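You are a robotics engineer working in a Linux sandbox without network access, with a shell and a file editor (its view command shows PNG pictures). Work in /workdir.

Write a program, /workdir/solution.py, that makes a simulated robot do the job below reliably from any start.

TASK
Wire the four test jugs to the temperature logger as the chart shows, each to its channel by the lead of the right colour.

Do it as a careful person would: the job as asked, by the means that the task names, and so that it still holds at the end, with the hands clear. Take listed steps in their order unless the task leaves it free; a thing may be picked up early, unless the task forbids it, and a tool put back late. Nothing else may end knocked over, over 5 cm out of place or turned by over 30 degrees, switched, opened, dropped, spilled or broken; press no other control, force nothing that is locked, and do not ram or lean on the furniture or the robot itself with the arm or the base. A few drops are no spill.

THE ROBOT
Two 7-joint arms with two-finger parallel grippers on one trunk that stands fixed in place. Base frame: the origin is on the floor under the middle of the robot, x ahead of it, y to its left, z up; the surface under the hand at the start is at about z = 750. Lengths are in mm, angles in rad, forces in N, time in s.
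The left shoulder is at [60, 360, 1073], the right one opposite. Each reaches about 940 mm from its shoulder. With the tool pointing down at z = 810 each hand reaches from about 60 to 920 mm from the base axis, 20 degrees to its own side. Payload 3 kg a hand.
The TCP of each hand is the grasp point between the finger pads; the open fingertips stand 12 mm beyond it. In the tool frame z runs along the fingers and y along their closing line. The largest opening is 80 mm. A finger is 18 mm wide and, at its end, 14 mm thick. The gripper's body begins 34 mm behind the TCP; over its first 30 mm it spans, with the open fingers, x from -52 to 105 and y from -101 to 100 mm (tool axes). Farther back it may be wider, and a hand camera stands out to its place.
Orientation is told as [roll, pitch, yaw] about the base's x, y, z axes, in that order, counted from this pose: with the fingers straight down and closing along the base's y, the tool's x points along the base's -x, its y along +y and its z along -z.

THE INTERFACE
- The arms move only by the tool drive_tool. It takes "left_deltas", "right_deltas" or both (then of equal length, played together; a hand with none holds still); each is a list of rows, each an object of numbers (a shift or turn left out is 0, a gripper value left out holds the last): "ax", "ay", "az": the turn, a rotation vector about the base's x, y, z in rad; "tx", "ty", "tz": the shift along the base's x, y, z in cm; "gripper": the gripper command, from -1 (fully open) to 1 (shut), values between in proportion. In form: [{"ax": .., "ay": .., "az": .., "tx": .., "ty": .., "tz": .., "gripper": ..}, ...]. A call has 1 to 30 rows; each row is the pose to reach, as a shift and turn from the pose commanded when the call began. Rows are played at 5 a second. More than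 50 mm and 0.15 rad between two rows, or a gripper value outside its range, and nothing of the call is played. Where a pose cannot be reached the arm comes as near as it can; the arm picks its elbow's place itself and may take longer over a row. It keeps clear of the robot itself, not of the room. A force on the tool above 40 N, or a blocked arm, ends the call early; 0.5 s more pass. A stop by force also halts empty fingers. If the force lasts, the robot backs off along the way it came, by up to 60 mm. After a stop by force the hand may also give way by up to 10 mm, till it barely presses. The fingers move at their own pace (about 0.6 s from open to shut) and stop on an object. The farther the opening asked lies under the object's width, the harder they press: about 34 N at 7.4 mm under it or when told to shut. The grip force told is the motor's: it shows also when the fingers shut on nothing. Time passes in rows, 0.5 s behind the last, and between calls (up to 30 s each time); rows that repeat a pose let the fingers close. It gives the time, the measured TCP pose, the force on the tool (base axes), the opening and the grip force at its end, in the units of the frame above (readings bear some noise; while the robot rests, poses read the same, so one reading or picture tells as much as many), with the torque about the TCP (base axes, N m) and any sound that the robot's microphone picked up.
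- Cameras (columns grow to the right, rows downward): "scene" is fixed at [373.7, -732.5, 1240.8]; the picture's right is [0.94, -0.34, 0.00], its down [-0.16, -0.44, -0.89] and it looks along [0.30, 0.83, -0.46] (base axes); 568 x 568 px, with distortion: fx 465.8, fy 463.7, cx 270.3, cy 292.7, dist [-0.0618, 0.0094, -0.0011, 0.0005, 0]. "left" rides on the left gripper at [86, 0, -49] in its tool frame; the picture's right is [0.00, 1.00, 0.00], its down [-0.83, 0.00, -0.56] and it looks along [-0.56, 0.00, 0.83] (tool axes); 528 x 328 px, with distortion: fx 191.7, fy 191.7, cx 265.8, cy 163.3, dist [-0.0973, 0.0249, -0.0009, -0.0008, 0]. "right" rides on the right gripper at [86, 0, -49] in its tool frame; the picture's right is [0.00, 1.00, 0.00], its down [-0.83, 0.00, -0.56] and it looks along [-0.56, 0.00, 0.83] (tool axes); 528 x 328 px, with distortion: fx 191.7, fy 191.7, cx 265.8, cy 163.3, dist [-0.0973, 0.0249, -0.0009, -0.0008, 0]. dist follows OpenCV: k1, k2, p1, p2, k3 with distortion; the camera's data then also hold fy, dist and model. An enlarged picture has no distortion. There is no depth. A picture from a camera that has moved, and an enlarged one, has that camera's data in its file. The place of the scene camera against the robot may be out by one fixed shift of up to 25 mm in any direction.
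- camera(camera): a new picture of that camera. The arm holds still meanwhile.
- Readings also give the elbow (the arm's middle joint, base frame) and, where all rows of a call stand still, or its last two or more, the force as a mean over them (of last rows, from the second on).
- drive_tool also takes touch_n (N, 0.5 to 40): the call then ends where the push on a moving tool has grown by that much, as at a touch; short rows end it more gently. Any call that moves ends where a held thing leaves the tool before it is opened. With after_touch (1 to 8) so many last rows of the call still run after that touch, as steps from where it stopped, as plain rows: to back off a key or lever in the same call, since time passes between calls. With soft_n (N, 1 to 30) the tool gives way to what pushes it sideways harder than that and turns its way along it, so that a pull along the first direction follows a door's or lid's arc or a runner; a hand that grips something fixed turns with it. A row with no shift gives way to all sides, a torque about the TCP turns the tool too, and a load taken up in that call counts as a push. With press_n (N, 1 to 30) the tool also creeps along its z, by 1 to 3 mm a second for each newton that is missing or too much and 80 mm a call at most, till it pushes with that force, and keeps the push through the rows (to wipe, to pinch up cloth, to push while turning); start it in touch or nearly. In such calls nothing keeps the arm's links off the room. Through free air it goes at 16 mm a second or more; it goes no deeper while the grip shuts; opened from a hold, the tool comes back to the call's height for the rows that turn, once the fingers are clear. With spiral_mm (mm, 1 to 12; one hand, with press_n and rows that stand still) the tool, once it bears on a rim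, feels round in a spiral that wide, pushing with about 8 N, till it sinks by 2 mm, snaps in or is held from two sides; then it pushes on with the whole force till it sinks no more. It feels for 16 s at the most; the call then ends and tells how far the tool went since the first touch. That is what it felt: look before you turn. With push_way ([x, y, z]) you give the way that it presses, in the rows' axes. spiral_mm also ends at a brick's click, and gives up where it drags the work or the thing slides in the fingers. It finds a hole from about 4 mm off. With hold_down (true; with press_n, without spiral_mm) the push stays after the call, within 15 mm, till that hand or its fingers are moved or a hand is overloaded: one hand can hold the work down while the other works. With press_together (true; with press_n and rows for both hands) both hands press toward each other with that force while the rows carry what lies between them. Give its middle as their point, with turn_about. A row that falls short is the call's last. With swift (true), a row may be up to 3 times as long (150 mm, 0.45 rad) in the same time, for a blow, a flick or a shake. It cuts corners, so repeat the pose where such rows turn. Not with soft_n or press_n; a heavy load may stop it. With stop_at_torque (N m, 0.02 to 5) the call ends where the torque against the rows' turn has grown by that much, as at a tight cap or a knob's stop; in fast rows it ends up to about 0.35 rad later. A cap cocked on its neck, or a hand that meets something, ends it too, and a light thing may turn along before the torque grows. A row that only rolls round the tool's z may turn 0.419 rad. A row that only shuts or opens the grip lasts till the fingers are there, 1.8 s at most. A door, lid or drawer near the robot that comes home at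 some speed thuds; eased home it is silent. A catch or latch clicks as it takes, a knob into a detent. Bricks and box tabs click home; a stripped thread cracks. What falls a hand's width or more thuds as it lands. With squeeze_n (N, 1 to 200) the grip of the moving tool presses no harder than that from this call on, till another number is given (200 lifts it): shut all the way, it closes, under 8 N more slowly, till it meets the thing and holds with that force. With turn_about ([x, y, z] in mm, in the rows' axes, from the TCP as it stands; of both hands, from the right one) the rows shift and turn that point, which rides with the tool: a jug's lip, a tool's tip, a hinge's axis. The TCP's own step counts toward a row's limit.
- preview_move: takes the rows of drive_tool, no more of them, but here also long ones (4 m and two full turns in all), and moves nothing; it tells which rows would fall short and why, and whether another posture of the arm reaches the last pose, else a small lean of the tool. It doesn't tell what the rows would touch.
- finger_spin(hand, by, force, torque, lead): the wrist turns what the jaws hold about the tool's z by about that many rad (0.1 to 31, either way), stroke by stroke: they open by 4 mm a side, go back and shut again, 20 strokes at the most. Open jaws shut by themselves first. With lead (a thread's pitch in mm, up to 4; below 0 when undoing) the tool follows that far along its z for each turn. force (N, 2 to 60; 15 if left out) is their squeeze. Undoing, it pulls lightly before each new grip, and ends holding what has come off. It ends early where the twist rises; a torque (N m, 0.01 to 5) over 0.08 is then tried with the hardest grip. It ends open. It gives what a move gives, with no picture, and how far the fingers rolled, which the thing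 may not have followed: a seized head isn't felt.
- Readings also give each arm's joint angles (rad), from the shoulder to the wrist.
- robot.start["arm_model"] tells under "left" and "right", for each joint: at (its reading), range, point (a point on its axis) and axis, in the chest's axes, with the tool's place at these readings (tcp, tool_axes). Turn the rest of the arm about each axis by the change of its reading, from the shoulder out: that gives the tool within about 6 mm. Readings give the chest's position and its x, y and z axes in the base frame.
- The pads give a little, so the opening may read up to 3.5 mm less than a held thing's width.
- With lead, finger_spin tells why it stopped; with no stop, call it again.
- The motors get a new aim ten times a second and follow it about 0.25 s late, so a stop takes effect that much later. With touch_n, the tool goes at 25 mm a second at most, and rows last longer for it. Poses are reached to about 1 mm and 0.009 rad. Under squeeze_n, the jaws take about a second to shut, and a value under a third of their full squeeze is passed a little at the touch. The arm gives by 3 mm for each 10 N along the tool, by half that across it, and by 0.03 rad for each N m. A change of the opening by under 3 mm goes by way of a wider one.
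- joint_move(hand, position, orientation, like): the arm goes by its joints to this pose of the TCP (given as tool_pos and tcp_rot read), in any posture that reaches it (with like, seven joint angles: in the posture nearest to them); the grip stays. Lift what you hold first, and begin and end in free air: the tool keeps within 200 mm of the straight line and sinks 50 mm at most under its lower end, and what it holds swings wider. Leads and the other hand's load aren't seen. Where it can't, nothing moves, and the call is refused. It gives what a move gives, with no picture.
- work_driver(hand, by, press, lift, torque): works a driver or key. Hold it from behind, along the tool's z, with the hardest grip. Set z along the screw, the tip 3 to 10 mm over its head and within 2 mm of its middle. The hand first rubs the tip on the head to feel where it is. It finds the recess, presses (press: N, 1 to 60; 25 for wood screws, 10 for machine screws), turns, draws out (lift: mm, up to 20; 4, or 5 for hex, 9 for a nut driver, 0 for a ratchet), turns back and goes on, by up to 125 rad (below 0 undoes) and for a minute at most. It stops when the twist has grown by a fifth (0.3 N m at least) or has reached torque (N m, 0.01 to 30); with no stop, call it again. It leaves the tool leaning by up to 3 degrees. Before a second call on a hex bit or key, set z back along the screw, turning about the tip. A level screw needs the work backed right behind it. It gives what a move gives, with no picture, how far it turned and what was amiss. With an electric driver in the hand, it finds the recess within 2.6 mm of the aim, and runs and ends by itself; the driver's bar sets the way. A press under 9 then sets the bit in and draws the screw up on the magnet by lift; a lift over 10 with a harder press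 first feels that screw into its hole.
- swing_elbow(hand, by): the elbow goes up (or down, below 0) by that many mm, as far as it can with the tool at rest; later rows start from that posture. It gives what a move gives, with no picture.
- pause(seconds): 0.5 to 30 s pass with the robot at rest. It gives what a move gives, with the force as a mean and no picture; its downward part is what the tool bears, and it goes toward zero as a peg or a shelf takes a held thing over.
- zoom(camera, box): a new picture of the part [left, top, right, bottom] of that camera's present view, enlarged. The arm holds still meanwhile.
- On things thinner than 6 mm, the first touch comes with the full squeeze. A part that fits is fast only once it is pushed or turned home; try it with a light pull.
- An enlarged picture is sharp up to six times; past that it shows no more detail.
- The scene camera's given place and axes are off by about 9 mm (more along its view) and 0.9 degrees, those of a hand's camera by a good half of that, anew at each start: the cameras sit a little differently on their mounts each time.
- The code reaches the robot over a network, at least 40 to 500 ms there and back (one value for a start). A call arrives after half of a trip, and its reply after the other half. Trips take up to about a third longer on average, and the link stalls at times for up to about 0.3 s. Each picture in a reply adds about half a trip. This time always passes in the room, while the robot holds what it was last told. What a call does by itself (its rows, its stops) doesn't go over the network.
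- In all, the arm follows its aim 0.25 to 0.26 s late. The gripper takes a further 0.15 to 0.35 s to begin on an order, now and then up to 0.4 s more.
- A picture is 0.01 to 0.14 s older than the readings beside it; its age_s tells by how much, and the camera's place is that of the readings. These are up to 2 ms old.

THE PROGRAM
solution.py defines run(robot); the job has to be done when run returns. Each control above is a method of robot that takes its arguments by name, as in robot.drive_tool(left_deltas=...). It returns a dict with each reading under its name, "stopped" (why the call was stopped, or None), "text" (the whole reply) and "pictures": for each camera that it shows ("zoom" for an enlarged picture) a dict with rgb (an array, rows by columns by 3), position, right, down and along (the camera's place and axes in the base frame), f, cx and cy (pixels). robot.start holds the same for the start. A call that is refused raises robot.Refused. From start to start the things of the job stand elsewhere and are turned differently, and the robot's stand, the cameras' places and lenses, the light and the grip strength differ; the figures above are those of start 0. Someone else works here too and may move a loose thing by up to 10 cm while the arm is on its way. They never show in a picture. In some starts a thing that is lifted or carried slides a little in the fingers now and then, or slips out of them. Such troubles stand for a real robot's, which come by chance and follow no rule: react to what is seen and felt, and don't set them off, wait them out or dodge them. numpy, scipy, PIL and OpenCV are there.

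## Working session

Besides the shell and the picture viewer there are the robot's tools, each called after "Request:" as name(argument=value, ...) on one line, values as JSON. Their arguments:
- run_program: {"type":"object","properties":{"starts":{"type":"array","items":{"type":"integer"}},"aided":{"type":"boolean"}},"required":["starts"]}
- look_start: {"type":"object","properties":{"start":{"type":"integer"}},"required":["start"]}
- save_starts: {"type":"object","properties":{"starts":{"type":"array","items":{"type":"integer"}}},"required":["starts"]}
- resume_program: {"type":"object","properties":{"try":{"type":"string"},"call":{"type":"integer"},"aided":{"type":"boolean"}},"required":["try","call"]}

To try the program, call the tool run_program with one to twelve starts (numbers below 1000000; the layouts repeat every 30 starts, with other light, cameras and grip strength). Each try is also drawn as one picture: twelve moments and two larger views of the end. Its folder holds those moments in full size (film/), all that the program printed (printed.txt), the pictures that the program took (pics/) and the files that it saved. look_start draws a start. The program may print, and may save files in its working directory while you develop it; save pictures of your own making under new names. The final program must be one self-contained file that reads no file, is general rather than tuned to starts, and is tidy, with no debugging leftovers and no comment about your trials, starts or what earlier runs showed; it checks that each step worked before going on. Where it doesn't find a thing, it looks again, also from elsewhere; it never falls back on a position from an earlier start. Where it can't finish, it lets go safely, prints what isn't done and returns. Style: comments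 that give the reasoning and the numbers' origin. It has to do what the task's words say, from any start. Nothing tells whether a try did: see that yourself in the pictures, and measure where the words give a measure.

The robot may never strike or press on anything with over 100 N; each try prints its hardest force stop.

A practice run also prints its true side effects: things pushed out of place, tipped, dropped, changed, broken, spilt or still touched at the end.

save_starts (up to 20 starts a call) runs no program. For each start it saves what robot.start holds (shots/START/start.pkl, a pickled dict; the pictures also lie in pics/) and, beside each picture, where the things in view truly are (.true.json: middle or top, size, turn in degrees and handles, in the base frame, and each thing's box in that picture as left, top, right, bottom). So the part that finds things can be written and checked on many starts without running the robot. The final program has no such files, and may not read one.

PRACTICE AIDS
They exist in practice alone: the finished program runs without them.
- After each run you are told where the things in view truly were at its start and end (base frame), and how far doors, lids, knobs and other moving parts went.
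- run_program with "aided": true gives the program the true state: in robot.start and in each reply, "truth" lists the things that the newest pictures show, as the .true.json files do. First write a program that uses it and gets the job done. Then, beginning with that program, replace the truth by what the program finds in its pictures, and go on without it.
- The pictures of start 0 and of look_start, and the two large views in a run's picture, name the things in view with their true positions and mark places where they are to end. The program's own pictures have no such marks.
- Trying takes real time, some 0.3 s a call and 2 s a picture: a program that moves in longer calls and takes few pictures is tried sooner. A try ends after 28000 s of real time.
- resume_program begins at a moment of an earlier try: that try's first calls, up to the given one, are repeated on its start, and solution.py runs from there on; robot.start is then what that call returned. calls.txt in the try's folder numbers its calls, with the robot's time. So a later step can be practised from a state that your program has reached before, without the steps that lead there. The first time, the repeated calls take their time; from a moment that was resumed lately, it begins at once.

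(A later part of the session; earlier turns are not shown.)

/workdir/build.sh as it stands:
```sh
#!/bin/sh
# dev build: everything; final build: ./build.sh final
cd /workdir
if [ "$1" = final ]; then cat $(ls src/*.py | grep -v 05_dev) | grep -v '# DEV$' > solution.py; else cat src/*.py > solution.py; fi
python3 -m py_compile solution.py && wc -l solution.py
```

```bash
cd /workdir && ./build.sh final && awk 'length>100' solution.py | wc -l; grep -n -i "dbg\|DEV\|truth\|open(\|trial\|start [0-9]" solution.py; diff dev/final_v1.py solution.py | grep '^>' ; md5sum solution.py; cp solution.py dev/final_v2.py
```

```text
1471 solution.py
0
>     def move(self, *waypoints, opening=None, row_mm=ROW_MM, **options):
>         rest, per_call = waypoints, int(3.0 / ROW_RAD)      # a call turns by under half a circle
>         while rest:
>             steps = self.steps(rest, row_mm)        # from where the last call really ended
>             reply, rest = self.drive(steps[:per_call], opening, **options), steps[per_call:]
>     def __init__(self, view, colour, front_weight=1.0):
>         parts, _, normals = OUTLINE
>         self.weights = np.where((parts == BODY) & (normals[:, 0] > 0), front_weight, 1.0)
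>         return np.average(np.tanh(2 * np.maximum(levels[0] - levels[1], -0.1)), 1, self.weights)
> def fit_from_behind(view, guess):
>     """The pose of a plug that is seen nearly along its axis, as in the fingers.
> 
>     Only the body's front rim then tells the pitch, and shading on the body can pass for it. So the
>     rim counts double, and of fits begun at three pitches the one on the sharpest edges wins.
>     """
>     matcher, gaps = OutlineMatcher(view, guess.colour, front_weight=2), (1.6, 0.8, 0.4, 0.25)
>     fits = [fit_plug([matcher], Plug(guess.colour, guess.state + [0, 0, 0, 0, pitch * DEG]),
>                      [5, 1, 3, 1.5, 4], gaps) for pitch in (-10, 0, 10)]
>     return max(fits, key=lambda fit: matcher.match(fit.state[None], gaps[-1])[0])
> 
> 
>         hues = np.array([hue_strength(rgb, colour) for colour in COLOURS[:3]])
>         coloured = without_halo(hues.max(0)) & ((green < -0.06) | (hues.max(0) > 0.25))
>         white = without_halo(pale) & (pale > 0.25) & (green < 0.2)
>         self.taken = ndimage.binary_opening(coloured | white, np.ones((3, 3)))  # a cable is 4 mm
>         self.colour_index = np.where(white, COLOURS.index("white"), hues.argmax(0))
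>         # A soft lens spreads the plug's own colour up to 4 mm wider than the body.
>         own = self.colour_index == COLOURS.index(plug.colour)
>         for first, last, radius, where in ((-14, 16, 10, True), (-14, 16, 13, own),
>                                            (RELIEF_END, PIN_END, 6, True)):
>             ends = [np.round(plug.at(d)[:2] - self.LOW).astype(int)[::-1].tolist()
>                     for d in (first, last)]
>             free |= cv2.line(np.zeros_like(free), *ends, 1, 2 * radius) & where
>         plug = fit_from_behind(view, guess)
>     if plug.match < 0.55:
>         # The two pictures can disagree sideways by 3 mm; the close one then has the last word.
>         plug = fit_plug([close], plug, [1.5, 2.5, 0.5, 2, 1], (2, 1, 0.6))
>     # An opening over the plug's width means a cable is pinched too; it must not be pulled taut.
>     guard = {"touch_n": 8} if arm.read("gripper_width") > hold.width else {}
>     arm.move(*way_across(arm.pose, hover), row_mm=25, **guard)
>             arm.move(np.r_[min(now[0], -150), now[1:]], row_mm=15, touch_n=8)
>             arm.move(np.r_[arm.pose[:2], min(now[2], 60), now[3:]], row_mm=25, touch_n=8)
>         view = arm.look([arm.pose[:3] - 5 * UP, socket.place - 10 * UP], 26)
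>         self.last_shifted, self.shifted_from = None, collections.defaultdict(list)
>         if sum(np.linalg.norm(plug.place - place) < 20 for place in self.shifted_from[socket]) > 2:
>             loops = ()      # its lead keeps drawing it back, so this is as far out as it will stay
>         self.shifted_from[socket].append(plug.place)
2d5d0329ad56dd49c2883588e59c44b9  solution.py
```

```bash
cd /workdir && md5sum solution.py dev/final_v2.py && wc -l solution.py && ls runs | tail -3
```

```text
2d5d0329ad56dd49c2883588e59c44b9  solution.py
2d5d0329ad56dd49c2883588e59c44b9  dev/final_v2.py
1471 solution.py
029_start2429
030_start2423
031_start2423
```

Request:
run_program(starts=[3600,3601,3602,3603,3604,3605,3606,3607,3608,3609,3610,3611])

```text
start 3600: the program ran to its end; ended at 787 s after 510 calls; force stops 0; side effects: none; picture: runs/032_start3600/film.png
truly, at the start (base frame, mm): yellow lead middle [616.0, 52.0, 753.0]; yellow plug middle [651.0, 327.0, 757.0], turned 173.0 degrees; yellow plug middle [579.0, -223.0, 757.0], turned 172.0 degrees; white lead middle [682.0, 16.0, 753.0]; white plug middle [689.0, 293.0, 757.0], turned -175.0 degrees; white plug middle [675.0, -261.0, 757.0], turned 176.0 degrees; red lead middle [506.0, -26.0, 753.0]; red plug middle [500.0, 251.0, 757.0], turned -178.0 degrees; red plug middle [510.0, -302.0, 757.0], turned -180.0 degrees; blue lead middle [575.0, -42.0, 753.0]; blue plug middle [600.0, 234.0, 757.0], turned 175.0 degrees; blue plug middle [548.0, -317.0, 757.0], turned 174.0 degrees; large steel spring middle [605.0, -620.0, 766.0], turned -90.0 degrees
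truly, at the end (base frame, mm): yellow lead middle [632.0, 122.0, 832.0]; yellow plug middle [737.0, 250.0, 967.0], turned 92.0 degrees; yellow plug middle [737.0, -25.0, 793.0], turned 102.0 degrees; white lead middle [612.0, 77.0, 832.0]; white plug middle [737.0, 135.0, 967.0], turned 90.0 degrees; white plug middle [737.0, 25.0, 793.0], turned 91.0 degrees; red lead middle [615.0, -210.0, 829.0]; red plug middle [737.0, -125.0, 793.0], turned 94.0 degrees; red plug middle [737.0, -235.0, 967.0], turned -93.0 degrees; blue lead middle [619.0, -225.0, 842.0]; blue plug middle [737.0, -75.0, 793.0], turned 94.0 degrees; blue plug middle [737.0, -350.0, 967.0], turned -96.0 degrees; large steel spring middle [605.0, -620.0, 766.0], turned -90.0 degrees; white pump bellows middle [595.0, -700.0, 770.0], turned -90.0 degrees; marker pen middle [975.0, -490.0, 759.0], turned -70.0 degrees
The yellow lead is in channel 2.
The yellow lead is in jug A.
The white lead is in channel 1.
The white lead is in jug B.
The red lead is in channel 4.
The red lead is in jug C.
The blue lead is in channel 3.
The blue lead is in jug D.

start 3601: the program ran to its end; ended at 923 s after 476 calls; force stops 0; side effects: none; picture: runs/032_start3601/film.png
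truly, at the start (base frame, mm): yellow lead middle [502.0, -121.0, 753.0]; yellow plug middle [518.0, 155.0, 757.0], turned 177.0 degrees; yellow plug middle [484.0, -398.0, 757.0], turned 176.0 degrees; white lead middle [618.0, 109.0, 753.0]; white plug middle [604.0, 385.0, 757.0], turned -171.0 degrees; white plug middle [631.0, -168.0, 757.0], turned -179.0 degrees; red lead middle [483.0, -20.0, 753.0]; red plug middle [463.0, 257.0, 757.0], turned -175.0 degrees; red plug middle [505.0, -296.0, 757.0], turned -172.0 degrees; blue lead middle [562.0, 33.0, 753.0]; blue plug middle [558.0, 310.0, 757.0], turned -179.0 degrees; blue plug middle [564.0, -244.0, 757.0], turned 180.0 degrees
truly, at the end (base frame, mm): yellow lead middle [574.0, 142.0, 858.0]; yellow plug middle [687.0, 300.0, 967.0], turned 91.0 degrees; yellow plug middle [687.0, 25.0, 793.0], turned -96.0 degrees; white lead middle [579.0, 111.0, 829.0]; white plug middle [687.0, 185.0, 967.0], turned -92.0 degrees; white plug middle [687.0, 75.0, 793.0], turned 97.0 degrees; red lead middle [571.0, -81.0, 851.0]; red plug middle [687.0, -75.0, 793.0], turned -100.0 degrees; red plug middle [687.0, -185.0, 967.0], turned -90.0 degrees; blue lead middle [577.0, -168.0, 836.0]; blue plug middle [687.0, -25.0, 793.0], turned 93.0 degrees; blue plug middle [687.0, -300.0, 967.0], turned -90.0 degrees; large steel spring middle [555.0, -570.0, 766.0], turned -90.0 degrees; white pump bellows middle [545.0, -650.0, 770.0], turned -90.0 degrees; marker pen middle [925.0, -440.0, 759.0], turned -70.0 degrees
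The yellow lead is in channel 2.
The yellow lead is in jug A.
The white lead is in channel 1.
The white lead is in jug B.
The red lead is in channel 4.
The red lead is in jug C.
The blue lead is in channel 3.
The blue lead is in jug D.

start 3602: the program ran to its end; ended at 673 s after 462 calls; force stops 0; side effects: none; picture: runs/032_start3602/film.png
truly, at the start (base frame, mm): yellow lead middle [566.0, -69.0, 753.0]; yellow plug middle [568.0, 208.0, 757.0], turned -180.0 degrees; yellow plug middle [563.0, -346.0, 757.0], turned 179.0 degrees; white lead middle [651.0, 18.0, 753.0]; white plug middle [654.0, 295.0, 757.0], turned -175.0 degrees; white plug middle [647.0, -259.0, 757.0], turned 177.0 degrees; red lead middle [536.0, 66.0, 753.0]; red plug middle [552.0, 343.0, 757.0], turned 177.0 degrees; red plug middle [518.0, -210.0, 757.0], turned 176.0 degrees; blue lead middle [604.0, 32.0, 753.0]; blue plug middle [598.0, 309.0, 757.0], turned -178.0 degrees; blue plug middle [607.0, -245.0, 757.0], turned -180.0 degrees; large steel spring middle [605.0, -570.0, 766.0], turned -90.0 degrees; white pump bellows middle [595.0, -650.0, 770.0], turned -90.0 degrees
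truly, at the end (base frame, mm): yellow lead middle [632.0, 134.0, 858.0]; yellow plug middle [737.0, 300.0, 967.0], turned 92.0 degrees; yellow plug middle [737.0, 25.0, 793.0], turned -91.0 degrees; white lead middle [628.0, 117.0, 829.0]; white plug middle [737.0, 185.0, 967.0], turned -99.0 degrees; white plug middle [737.0, 75.0, 793.0], turned -95.0 degrees; red lead middle [619.0, -87.0, 848.0]; red plug middle [737.0, -75.0, 793.0], turned 165.0 degrees; red plug middle [737.0, -185.0, 967.0], turned -173.0 degrees; blue lead middle [633.0, -132.0, 860.0]; blue plug middle [737.0, -25.0, 793.0], turned 98.0 degrees; blue plug middle [737.0, -300.0, 967.0], turned 94.0 degrees; large steel spring middle [605.0, -570.0, 766.0], turned -90.0 degrees; white pump bellows middle [595.0, -650.0, 770.0], turned -90.0 degrees; marker pen middle [975.0, -440.0, 759.0], turned -70.0 degrees
The yellow lead is in channel 2.
The yellow lead is in jug A.
The white lead is in channel 1.
The white lead is in jug B.
The red lead is in channel 4.
The red lead is in jug C.
The blue lead is in channel 3.
The blue lead is in jug D.

start 3603: the program ran to its end; ended at 838 s after 564 calls; force stops 0; side effects: none; picture: runs/032_start3603/film.png
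truly, at the start (base frame, mm): yellow lead middle [575.0, -144.0, 753.0]; yellow plug middle [580.0, 133.0, 757.0], turned 180.0 degrees; yellow plug middle [568.0, -420.0, 757.0], turned 178.0 degrees; white lead middle [559.0, 22.0, 753.0]; white plug middle [555.0, 299.0, 757.0], turned -173.0 degrees; white plug middle [563.0, -255.0, 757.0], turned 179.0 degrees; red lead middle [410.0, -101.0, 753.0]; red plug middle [404.0, 176.0, 757.0], turned -178.0 degrees; red plug middle [413.0, -377.0, 757.0], turned -180.0 degrees; blue lead middle [521.0, 0.0, 753.0]; blue plug middle [514.0, 277.0, 757.0], turned -178.0 degrees; blue plug middle [525.0, -277.0, 757.0], turned -180.0 degrees
truly, at the end (base frame, mm): yellow lead middle [529.0, 127.0, 835.0]; yellow plug middle [637.0, 250.0, 967.0], turned 90.0 degrees; yellow plug middle [637.0, -25.0, 793.0], turned -91.0 degrees; white lead middle [520.0, 67.0, 834.0]; white plug middle [637.0, 135.0, 967.0], turned -90.0 degrees; white plug middle [637.0, 25.0, 793.0], turned 94.0 degrees; red lead middle [515.0, -211.0, 829.0]; red plug middle [637.0, -125.0, 793.0], turned 95.0 degrees; red plug middle [637.0, -235.0, 967.0], turned -93.0 degrees; blue lead middle [520.0, -225.0, 841.0]; blue plug middle [637.0, -75.0, 793.0], turned 116.0 degrees; blue plug middle [637.0, -350.0, 967.0], turned -96.0 degrees; large steel spring middle [505.0, -620.0, 766.0], turned -90.0 degrees; white pump bellows middle [495.0, -700.0, 770.0], turned -90.0 degrees; marker pen middle [875.0, -490.0, 759.0], turned -70.0 degrees
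The yellow lead is in channel 2.
The yellow lead is in jug A.
The white lead is in channel 1.
The white lead is in jug B.
The red lead is in channel 4.
The red lead is in jug C.
The blue lead is in channel 3.
The blue lead is in jug D.

start 3604: the program ran to its end; ended at 819 s after 476 calls; force stops 1, the hardest at 40 N; side effects: none; picture: runs/032_start3604/film.png
truly, at the start (base frame, mm): yellow lead middle [607.0, -148.0, 753.0]; yellow plug middle [560.0, 125.0, 757.0], turned -170.0 degrees; yellow plug middle [652.0, -422.0, 757.0], turned -171.0 degrees; white lead middle [678.0, 54.0, 753.0]; white plug middle [687.0, 331.0, 757.0], turned -176.0 degrees; white plug middle [669.0, -223.0, 757.0], turned 176.0 degrees; red lead middle [516.0, -106.0, 753.0]; red plug middle [519.0, 171.0, 757.0], turned 180.0 degrees; red plug middle [511.0, -383.0, 757.0], turned 178.0 degrees; blue lead middle [575.0, 32.0, 754.0]; blue plug middle [578.0, 304.0, 757.0], turned -174.0 degrees; blue plug middle [470.0, -212.0, 757.0], turned 139.0 degrees
truly, at the end (base frame, mm): yellow lead middle [621.0, 119.0, 843.0]; yellow plug middle [737.0, 250.0, 967.0], turned 93.0 degrees; yellow plug middle [737.0, -25.0, 793.0], turned 94.0 degrees; white lead middle [613.0, 87.0, 829.0]; white plug middle [737.0, 135.0, 967.0], turned 90.0 degrees; white plug middle [737.0, 25.0, 793.0], turned 92.0 degrees; red lead middle [615.0, -212.0, 829.0]; red plug middle [737.0, -125.0, 793.0], turned 93.0 degrees; red plug middle [737.0, -235.0, 967.0], turned -93.0 degrees; blue lead middle [620.0, -225.0, 843.0]; blue plug middle [737.0, -75.0, 793.0], turned 92.0 degrees; blue plug middle [737.0, -350.0, 967.0], turned -81.0 degrees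; large steel spring middle [605.0, -620.0, 766.0], turned -90.0 degrees; white pump bellows middle [595.0, -700.0, 770.0], turned -90.0 degrees; marker pen middle [975.0, -490.0, 759.0], turned -70.0 degrees
The yellow lead is in channel 2.
The yellow lead is in jug A.
The white lead is in channel 1.
The white lead is in jug B.
The red lead is in channel 4.
The red lead is in jug C.
The blue lead is in channel 3.
The blue lead is in jug D.

start 3605: the program ran to its end; ended at 728 s after 438 calls; force stops 0; side effects: none; picture: runs/032_start3605/film.png
truly, at the start (base frame, mm): yellow lead middle [477.0, 75.0, 753.0]; yellow plug middle [479.0, 352.0, 757.0], turned -180.0 degrees; yellow plug middle [474.0, -201.0, 757.0], turned 179.0 degrees; white lead middle [566.0, 151.0, 753.0]; white plug middle [555.0, 427.0, 757.0], turned -172.0 degrees; white plug middle [576.0, -126.0, 757.0], turned -180.0 degrees; red lead middle [419.0, 138.0, 753.0]; red plug middle [428.0, 414.0, 757.0], turned 179.0 degrees; red plug middle [408.0, -139.0, 757.0], turned 177.0 degrees; blue lead middle [531.0, 53.0, 753.0]; blue plug middle [528.0, 330.0, 757.0], turned -179.0 degrees; blue plug middle [532.0, -224.0, 757.0], turned 180.0 degrees
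truly, at the end (base frame, mm): yellow lead middle [517.0, 274.0, 845.0]; yellow plug middle [637.0, 400.0, 967.0], turned 94.0 degrees; yellow plug middle [637.0, 125.0, 793.0], turned -98.0 degrees; white lead middle [513.0, 231.0, 830.0]; white plug middle [637.0, 285.0, 967.0], turned 89.0 degrees; white plug middle [637.0, 175.0, 793.0], turned -92.0 degrees; red lead middle [509.0, -57.0, 833.0]; red plug middle [637.0, 25.0, 793.0], turned 93.0 degrees; red plug middle [637.0, -85.0, 967.0], turned -92.0 degrees; blue lead middle [533.0, -65.0, 832.0]; blue plug middle [637.0, 75.0, 793.0], turned 91.0 degrees; blue plug middle [637.0, -200.0, 967.0], turned -90.0 degrees; large steel spring middle [505.0, -470.0, 766.0], turned -90.0 degrees; white pump bellows middle [495.0, -550.0, 770.0], turned -90.0 degrees; marker pen middle [875.0, -340.0, 759.0], turned -70.0 degrees
The yellow lead is in channel 2.
The yellow lead is in jug A.
The white lead is in channel 1.
The white lead is in jug B.
The red lead is in channel 4.
The red lead is in jug C.
The blue lead is in channel 3.
The blue lead is in jug D.

start 3606: the program ran to its end; ended at 1020 s after 596 calls; force stops 1, the hardest at 40 N; side effects: none; picture: runs/032_start3606/film.png
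truly, at the start (base frame, mm): yellow lead middle [479.0, 89.0, 753.0]; yellow plug middle [480.0, 366.0, 757.0], turned -180.0 degrees; yellow plug middle [476.0, -188.0, 757.0], turned 179.0 degrees; white lead middle [539.0, -64.0, 753.0]; white plug middle [410.0, 166.0, 758.0], turned 64.0 degrees; white plug middle [563.0, -334.0, 758.0], turned 47.0 degrees; red lead middle [434.0, 105.0, 753.0]; red plug middle [442.0, 382.0, 758.0], turned -8.0 degrees; red plug middle [426.0, -171.0, 758.0], turned 11.0 degrees; blue lead middle [597.0, 60.0, 753.0]; blue plug middle [591.0, 336.0, 757.0], turned 2.0 degrees; blue plug middle [581.0, -214.0, 757.0], turned -12.0 degrees
truly, at the end (base frame, mm): yellow lead middle [520.0, 221.0, 845.0]; yellow plug middle [637.0, 350.0, 967.0], turned 90.0 degrees; yellow plug middle [637.0, 75.0, 793.0], turned -91.0 degrees; white lead middle [518.0, 182.0, 829.0]; white plug middle [637.0, 235.0, 967.0], turned 90.0 degrees; white plug middle [637.0, 125.0, 793.0], turned 92.0 degrees; red lead middle [518.0, -119.0, 855.0]; red plug middle [637.0, -25.0, 793.0], turned -108.0 degrees; red plug middle [637.0, -135.0, 967.0], turned 92.0 degrees; blue lead middle [526.0, -132.0, 834.0]; blue plug middle [637.0, 25.0, 793.0], turned -91.0 degrees; blue plug middle [637.0, -250.0, 967.0], turned -89.0 degrees; large steel spring middle [505.0, -520.0, 766.0], turned -90.0 degrees; white pump bellows middle [495.0, -600.0, 770.0], turned -90.0 degrees; marker pen middle [875.0, -390.0, 759.0], turned -70.0 degrees
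The blue plug for jug D: the fingers did not close on the plug.
The yellow lead is in channel 2.
The yellow lead is in jug A.
The white lead is in channel 1.
The white lead is in jug B.
The red lead is in channel 4.
The red lead is in jug C.
The blue lead is in channel 3.
The blue lead is in jug D.

start 3607: the program ran to its end; ended at 670 s after 459 calls; force stops 0; side effects: none; picture: runs/032_start3607/film.png
truly, at the start (base frame, mm): yellow lead middle [622.0, -99.0, 755.0]; yellow plug middle [491.0, 132.0, 757.0], turned -130.0 degrees; yellow plug middle [668.0, -370.0, 757.0], turned -173.0 degrees; white lead middle [644.0, -103.0, 753.0]; white plug middle [667.0, 173.0, 757.0], turned -10.0 degrees; white plug middle [621.0, -378.0, 757.0], turned 12.0 degrees; red lead middle [554.0, 99.0, 754.0]; red plug middle [588.0, 373.0, 757.0], turned 177.0 degrees; red plug middle [513.0, -173.0, 757.0], turned 171.0 degrees; blue lead middle [556.0, 1.0, 757.0]; blue plug middle [537.0, 275.0, 757.0], turned -170.0 degrees; blue plug middle [578.0, -271.0, 757.0], turned -161.0 degrees
truly, at the end (base frame, mm): yellow lead middle [624.0, 171.0, 842.0]; yellow plug middle [737.0, 300.0, 967.0], turned -90.0 degrees; yellow plug middle [737.0, 25.0, 793.0], turned -85.0 degrees; white lead middle [619.0, 144.0, 829.0]; white plug middle [737.0, 185.0, 967.0], turned 90.0 degrees; white plug middle [737.0, 75.0, 793.0], turned -90.0 degrees; red lead middle [617.0, -159.0, 828.0]; red plug middle [737.0, -75.0, 793.0], turned 90.0 degrees; red plug middle [737.0, -185.0, 967.0], turned -90.0 degrees; blue lead middle [625.0, -174.0, 835.0]; blue plug middle [737.0, -25.0, 793.0], turned -131.0 degrees; blue plug middle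 [737.0, -300.0, 967.0], turned -91.0 degrees; large steel spring middle [605.0, -570.0, 766.0], turned -90.0 degrees; white pump bellows middle [595.0, -650.0, 770.0], turned -90.0 degrees; marker pen middle [975.0, -440.0, 759.0], turned -70.0 degrees
The white plug for jug B: stopped in row 2 (left hand): the held thing left the tool; the commanded pose is now the measured one.
The yellow lead is in channel 2.
The yellow lead is in jug A.
The white lead is in channel 1.
The white lead is in jug B.
The red lead is in channel 4.
The red lead is in jug C.
The blue lead is in channel 3.
The blue lead is in jug D.

start 3608: the program ran to its end; ended at 733 s after 505 calls; force stops 0; side effects: none; picture: runs/032_start3608/film.png
truly, at the start (base frame, mm): yellow lead middle [461.0, -25.0, 753.0]; yellow plug middle [457.0, 252.0, 757.0], turned 176.0 degrees; yellow plug middle [463.0, -302.0, 757.0], turned 180.0 degrees; white lead middle [566.0, 68.0, 753.0]; white plug middle [574.0, 345.0, 757.0], turned -175.0 degrees; white plug middle [559.0, -208.0, 757.0], turned 176.0 degrees; red lead middle [443.0, 72.0, 753.0]; red plug middle [476.0, 347.0, 757.0], turned 176.0 degrees; red plug middle [410.0, -203.0, 757.0], turned 172.0 degrees; blue lead middle [509.0, -48.0, 753.0]; blue plug middle [518.0, 228.0, 757.0], turned 179.0 degrees; blue plug middle [499.0, -325.0, 757.0], turned 177.0 degrees
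truly, at the end (base frame, mm): yellow lead middle [532.0, 131.0, 862.0]; yellow plug middle [637.0, 300.0, 967.0], turned 91.0 degrees; yellow plug middle [637.0, 25.0, 793.0], turned -91.0 degrees; white lead middle [540.0, 102.0, 829.0]; white plug middle [637.0, 185.0, 967.0], turned -90.0 degrees; white plug middle [637.0, 75.0, 793.0], turned 90.0 degrees; red lead middle [514.0, -93.0, 850.0]; red plug middle [637.0, -75.0, 793.0], turned 95.0 degrees; red plug middle [637.0, -185.0, 967.0], turned -93.0 degrees; blue lead middle [528.0, -168.0, 836.0]; blue plug middle [637.0, -25.0, 793.0], turned 93.0 degrees; blue plug middle [637.0, -300.0, 967.0], turned -91.0 degrees; large steel spring middle [505.0, -570.0, 766.0], turned -90.0 degrees; white pump bellows middle [495.0, -650.0, 770.0], turned -90.0 degrees; marker pen middle [875.0, -440.0, 759.0], turned -70.0 degrees
The yellow plug for jug A: stopped in row 8 (left hand): the held thing left the tool; the commanded pose is now the measured one.
The yellow lead is in channel 2.
The yellow lead is in jug A.
The white lead is in channel 1.
The white lead is in jug B.
The red lead is in channel 4.
The red lead is in jug C.
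The blue lead is in channel 3.
The blue lead is in jug D.

start 3609: the program ran to its end; ended at 595 s after 405 calls; force stops 0; side effects: none; picture: runs/032_start3609/film.png
truly, at the start (base frame, mm): yellow lead middle [616.0, -161.0, 753.0]; yellow plug middle [565.0, 108.0, 757.0], turned -180.0 degrees; yellow plug middle [666.0, -430.0, 757.0], turned -170.0 degrees; white lead middle [671.0, 27.0, 753.0]; white plug middle [656.0, 304.0, 757.0], turned -171.0 degrees; white plug middle [685.0, -250.0, 757.0], turned -179.0 degrees; red lead middle [544.0, -129.0, 753.0]; red plug middle [510.0, 146.0, 757.0], turned -172.0 degrees; red plug middle [577.0, -404.0, 757.0], turned -174.0 degrees; blue lead middle [591.0, 1.0, 754.0]; blue plug middle [591.0, 273.0, 757.0], turned -173.0 degrees; blue plug middle [586.0, -264.0, 757.0], turned -161.0 degrees
truly, at the end (base frame, mm): yellow lead middle [630.0, 128.0, 832.0]; yellow plug middle [737.0, 250.0, 967.0], turned 95.0 degrees; yellow plug middle [737.0, -25.0, 793.0], turned -94.0 degrees; white lead middle [611.0, 84.0, 830.0]; white plug middle [737.0, 135.0, 967.0], turned 90.0 degrees; white plug middle [737.0, 25.0, 793.0], turned 91.0 degrees; red lead middle [617.0, -207.0, 828.0]; red plug middle [737.0, -125.0, 793.0], turned 92.0 degrees; red plug middle [737.0, -235.0, 967.0], turned -91.0 degrees; blue lead middle [624.0, -226.0, 836.0]; blue plug middle [737.0, -75.0, 793.0], turned 92.0 degrees; blue plug middle [737.0, -350.0, 967.0], turned -95.0 degrees; large steel spring middle [605.0, -620.0, 766.0], turned -90.0 degrees; white pump bellows middle [595.0, -700.0, 770.0], turned -90.0 degrees; marker pen middle [975.0, -490.0, 759.0], turned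 -70.0 degrees
The red plug for channel 4: the plug slipped out of the fingers.
The white plug for jug B: the plug slipped out of the fingers.
The yellow lead is in channel 2.
The yellow lead is in jug A.
The white lead is in channel 1.
The white lead is in jug B.
The red lead is in channel 4.
The red lead is in jug C.
The blue lead is in channel 3.
The blue lead is in jug D.

start 3610: the program ran to its end; ended at 722 s after 454 calls; force stops 0; side effects: none; picture: runs/032_start3610/film.png
truly, at the start (base frame, mm): yellow lead middle [567.0, 66.0, 753.0]; yellow plug middle [570.0, 342.0, 757.0], turned 171.0 degrees; yellow plug middle [568.0, -209.0, 757.0], turned 179.0 degrees; white lead middle [681.0, 27.0, 753.0]; white plug middle [687.0, 304.0, 757.0], turned -3.0 degrees; white plug middle [675.0, -250.0, 757.0], turned -1.0 degrees; red lead middle [561.0, 185.0, 754.0]; red plug middle [624.0, 452.0, 757.0], turned 172.0 degrees; red plug middle [530.0, -83.0, 757.0], turned -170.0 degrees; blue lead middle [636.0, 66.0, 754.0]; blue plug middle [707.0, 331.0, 758.0], turned 23.0 degrees; blue plug middle [616.0, -208.0, 757.0], turned 1.0 degrees; large steel spring middle [605.0, -520.0, 766.0], turned -90.0 degrees
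truly, at the end (base frame, mm): yellow lead middle [633.0, 185.0, 854.0]; yellow plug middle [737.0, 350.0, 967.0], turned 90.0 degrees; yellow plug middle [737.0, 75.0, 793.0], turned -92.0 degrees; white lead middle [633.0, 158.0, 829.0]; white plug middle [737.0, 235.0, 967.0], turned -90.0 degrees; white plug middle [737.0, 125.0, 793.0], turned 90.0 degrees; red lead middle [615.0, -34.0, 857.0]; red plug middle [737.0, -25.0, 793.0], turned -93.0 degrees; red plug middle [737.0, -135.0, 967.0], turned 94.0 degrees; blue lead middle [626.0, -120.0, 835.0]; blue plug middle [737.0, 25.0, 793.0], turned -91.0 degrees; blue plug middle [737.0, -250.0, 967.0], turned -91.0 degrees; large steel spring middle [605.0, -520.0, 766.0], turned -90.0 degrees; white pump bellows middle [595.0, -600.0, 770.0], turned -90.0 degrees; marker pen middle [975.0, -390.0, 759.0], turned -70.0 degrees
The yellow lead is in channel 2.
The yellow lead is in jug A.
The white lead is in channel 1.
The white lead is in jug B.
The red lead is in channel 4.
The red lead is in jug C.
The blue lead is in channel 3.
The blue lead is in jug D.

start 3611: the program ran to its end; ended at 839 s after 524 calls; force stops 1, the hardest at 40 N; side effects: none; picture: runs/032_start3611/film.png
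truly, at the start (base frame, mm): yellow lead middle [563.0, -65.0, 753.0]; yellow plug middle [567.0, 212.0, 757.0], turned 180.0 degrees; yellow plug middle [557.0, -341.0, 757.0], turned 178.0 degrees; white lead middle [682.0, 12.0, 753.0]; white plug middle [693.0, 288.0, 757.0], turned -176.0 degrees; white plug middle [671.0, -265.0, 757.0], turned 176.0 degrees; red lead middle [506.0, -76.0, 753.0]; red plug middle [508.0, 201.0, 757.0], turned -180.0 degrees; red plug middle [501.0, -353.0, 757.0], turned 179.0 degrees; blue lead middle [646.0, -121.0, 753.0]; blue plug middle [616.0, 154.0, 757.0], turned -173.0 degrees; blue plug middle [673.0, -397.0, 757.0], turned -175.0 degrees; large steel spring middle [605.0, -620.0, 766.0], turned -90.0 degrees
truly, at the end (base frame, mm): yellow lead middle [642.0, 89.0, 844.0]; yellow plug middle [737.0, 250.0, 967.0], turned 95.0 degrees; yellow plug middle [737.0, -25.0, 793.0], turned 91.0 degrees; white lead middle [614.0, 76.0, 832.0]; white plug middle [737.0, 135.0, 967.0], turned 90.0 degrees; white plug middle [737.0, 25.0, 793.0], turned 91.0 degrees; red lead middle [595.0, -194.0, 859.0]; red plug middle [737.0, -125.0, 793.0], turned -92.0 degrees; red plug middle [737.0, -235.0, 967.0], turned -91.0 degrees; blue lead middle [637.0, -186.0, 848.0]; blue plug middle [737.0, -75.0, 793.0], turned -98.0 degrees; blue plug middle [737.0, -350.0, 967.0], turned -108.0 degrees; large steel spring middle [605.0, -620.0, 766.0], turned -90.0 degrees; white pump bellows middle [595.0, -700.0, 770.0], turned -90.0 degrees; marker pen middle [975.0, -490.0, 759.0], turned -70.0 degrees
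The yellow plug for channel 2: the fingers did not close on the plug.
The yellow lead is in channel 2.
The yellow lead is in jug A.
The white lead is in channel 1.
The white lead is in jug B.
The red lead is in channel 4.
The red lead is in jug C.
The blue lead is in channel 3.
The blue lead is in jug D.
```

View /workdir/runs/032_start3609/film.png

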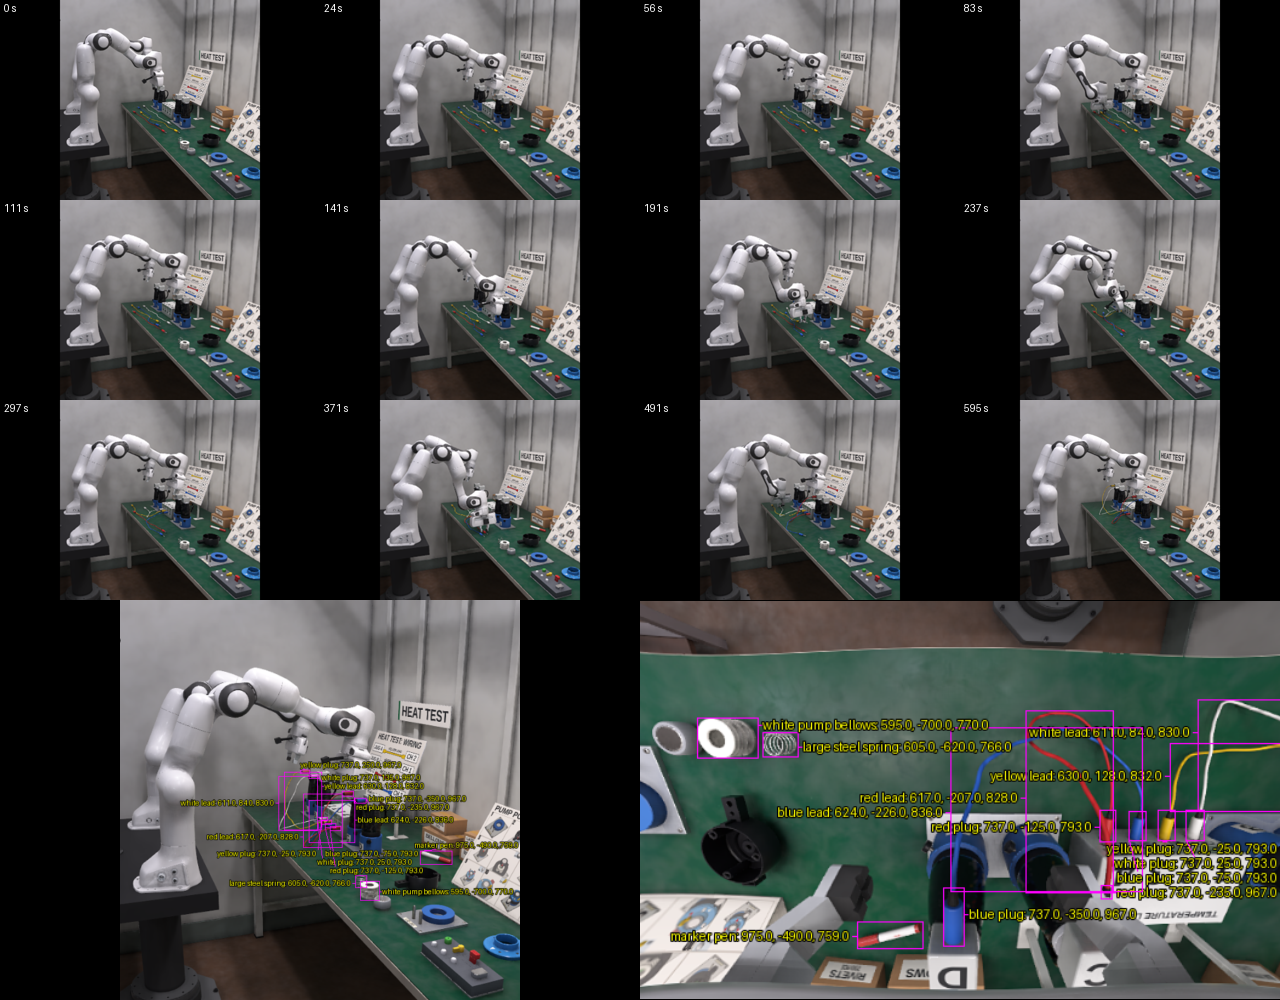

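```bash
cd /workdir && for s in 3604 3606 3607 3608 3609 3611; do echo "== $s"; grep -n -i -E "stopped|thud|left the tool" runs/032_start$s/calls.txt | grep -v -i "touch" | cut -c1-260 | head -12; done; head -5 runs/032_start3604/calls.txt | cut -c1-300
```

```text
== 3604
== 3606
== 3607
== 3608
== 3609
== 3611
1 1.5 s drive_tool
2 1.8 s zoom
3 3.7 s drive_tool
4 5.5 s drive_tool
5 5.8 s zoom
```

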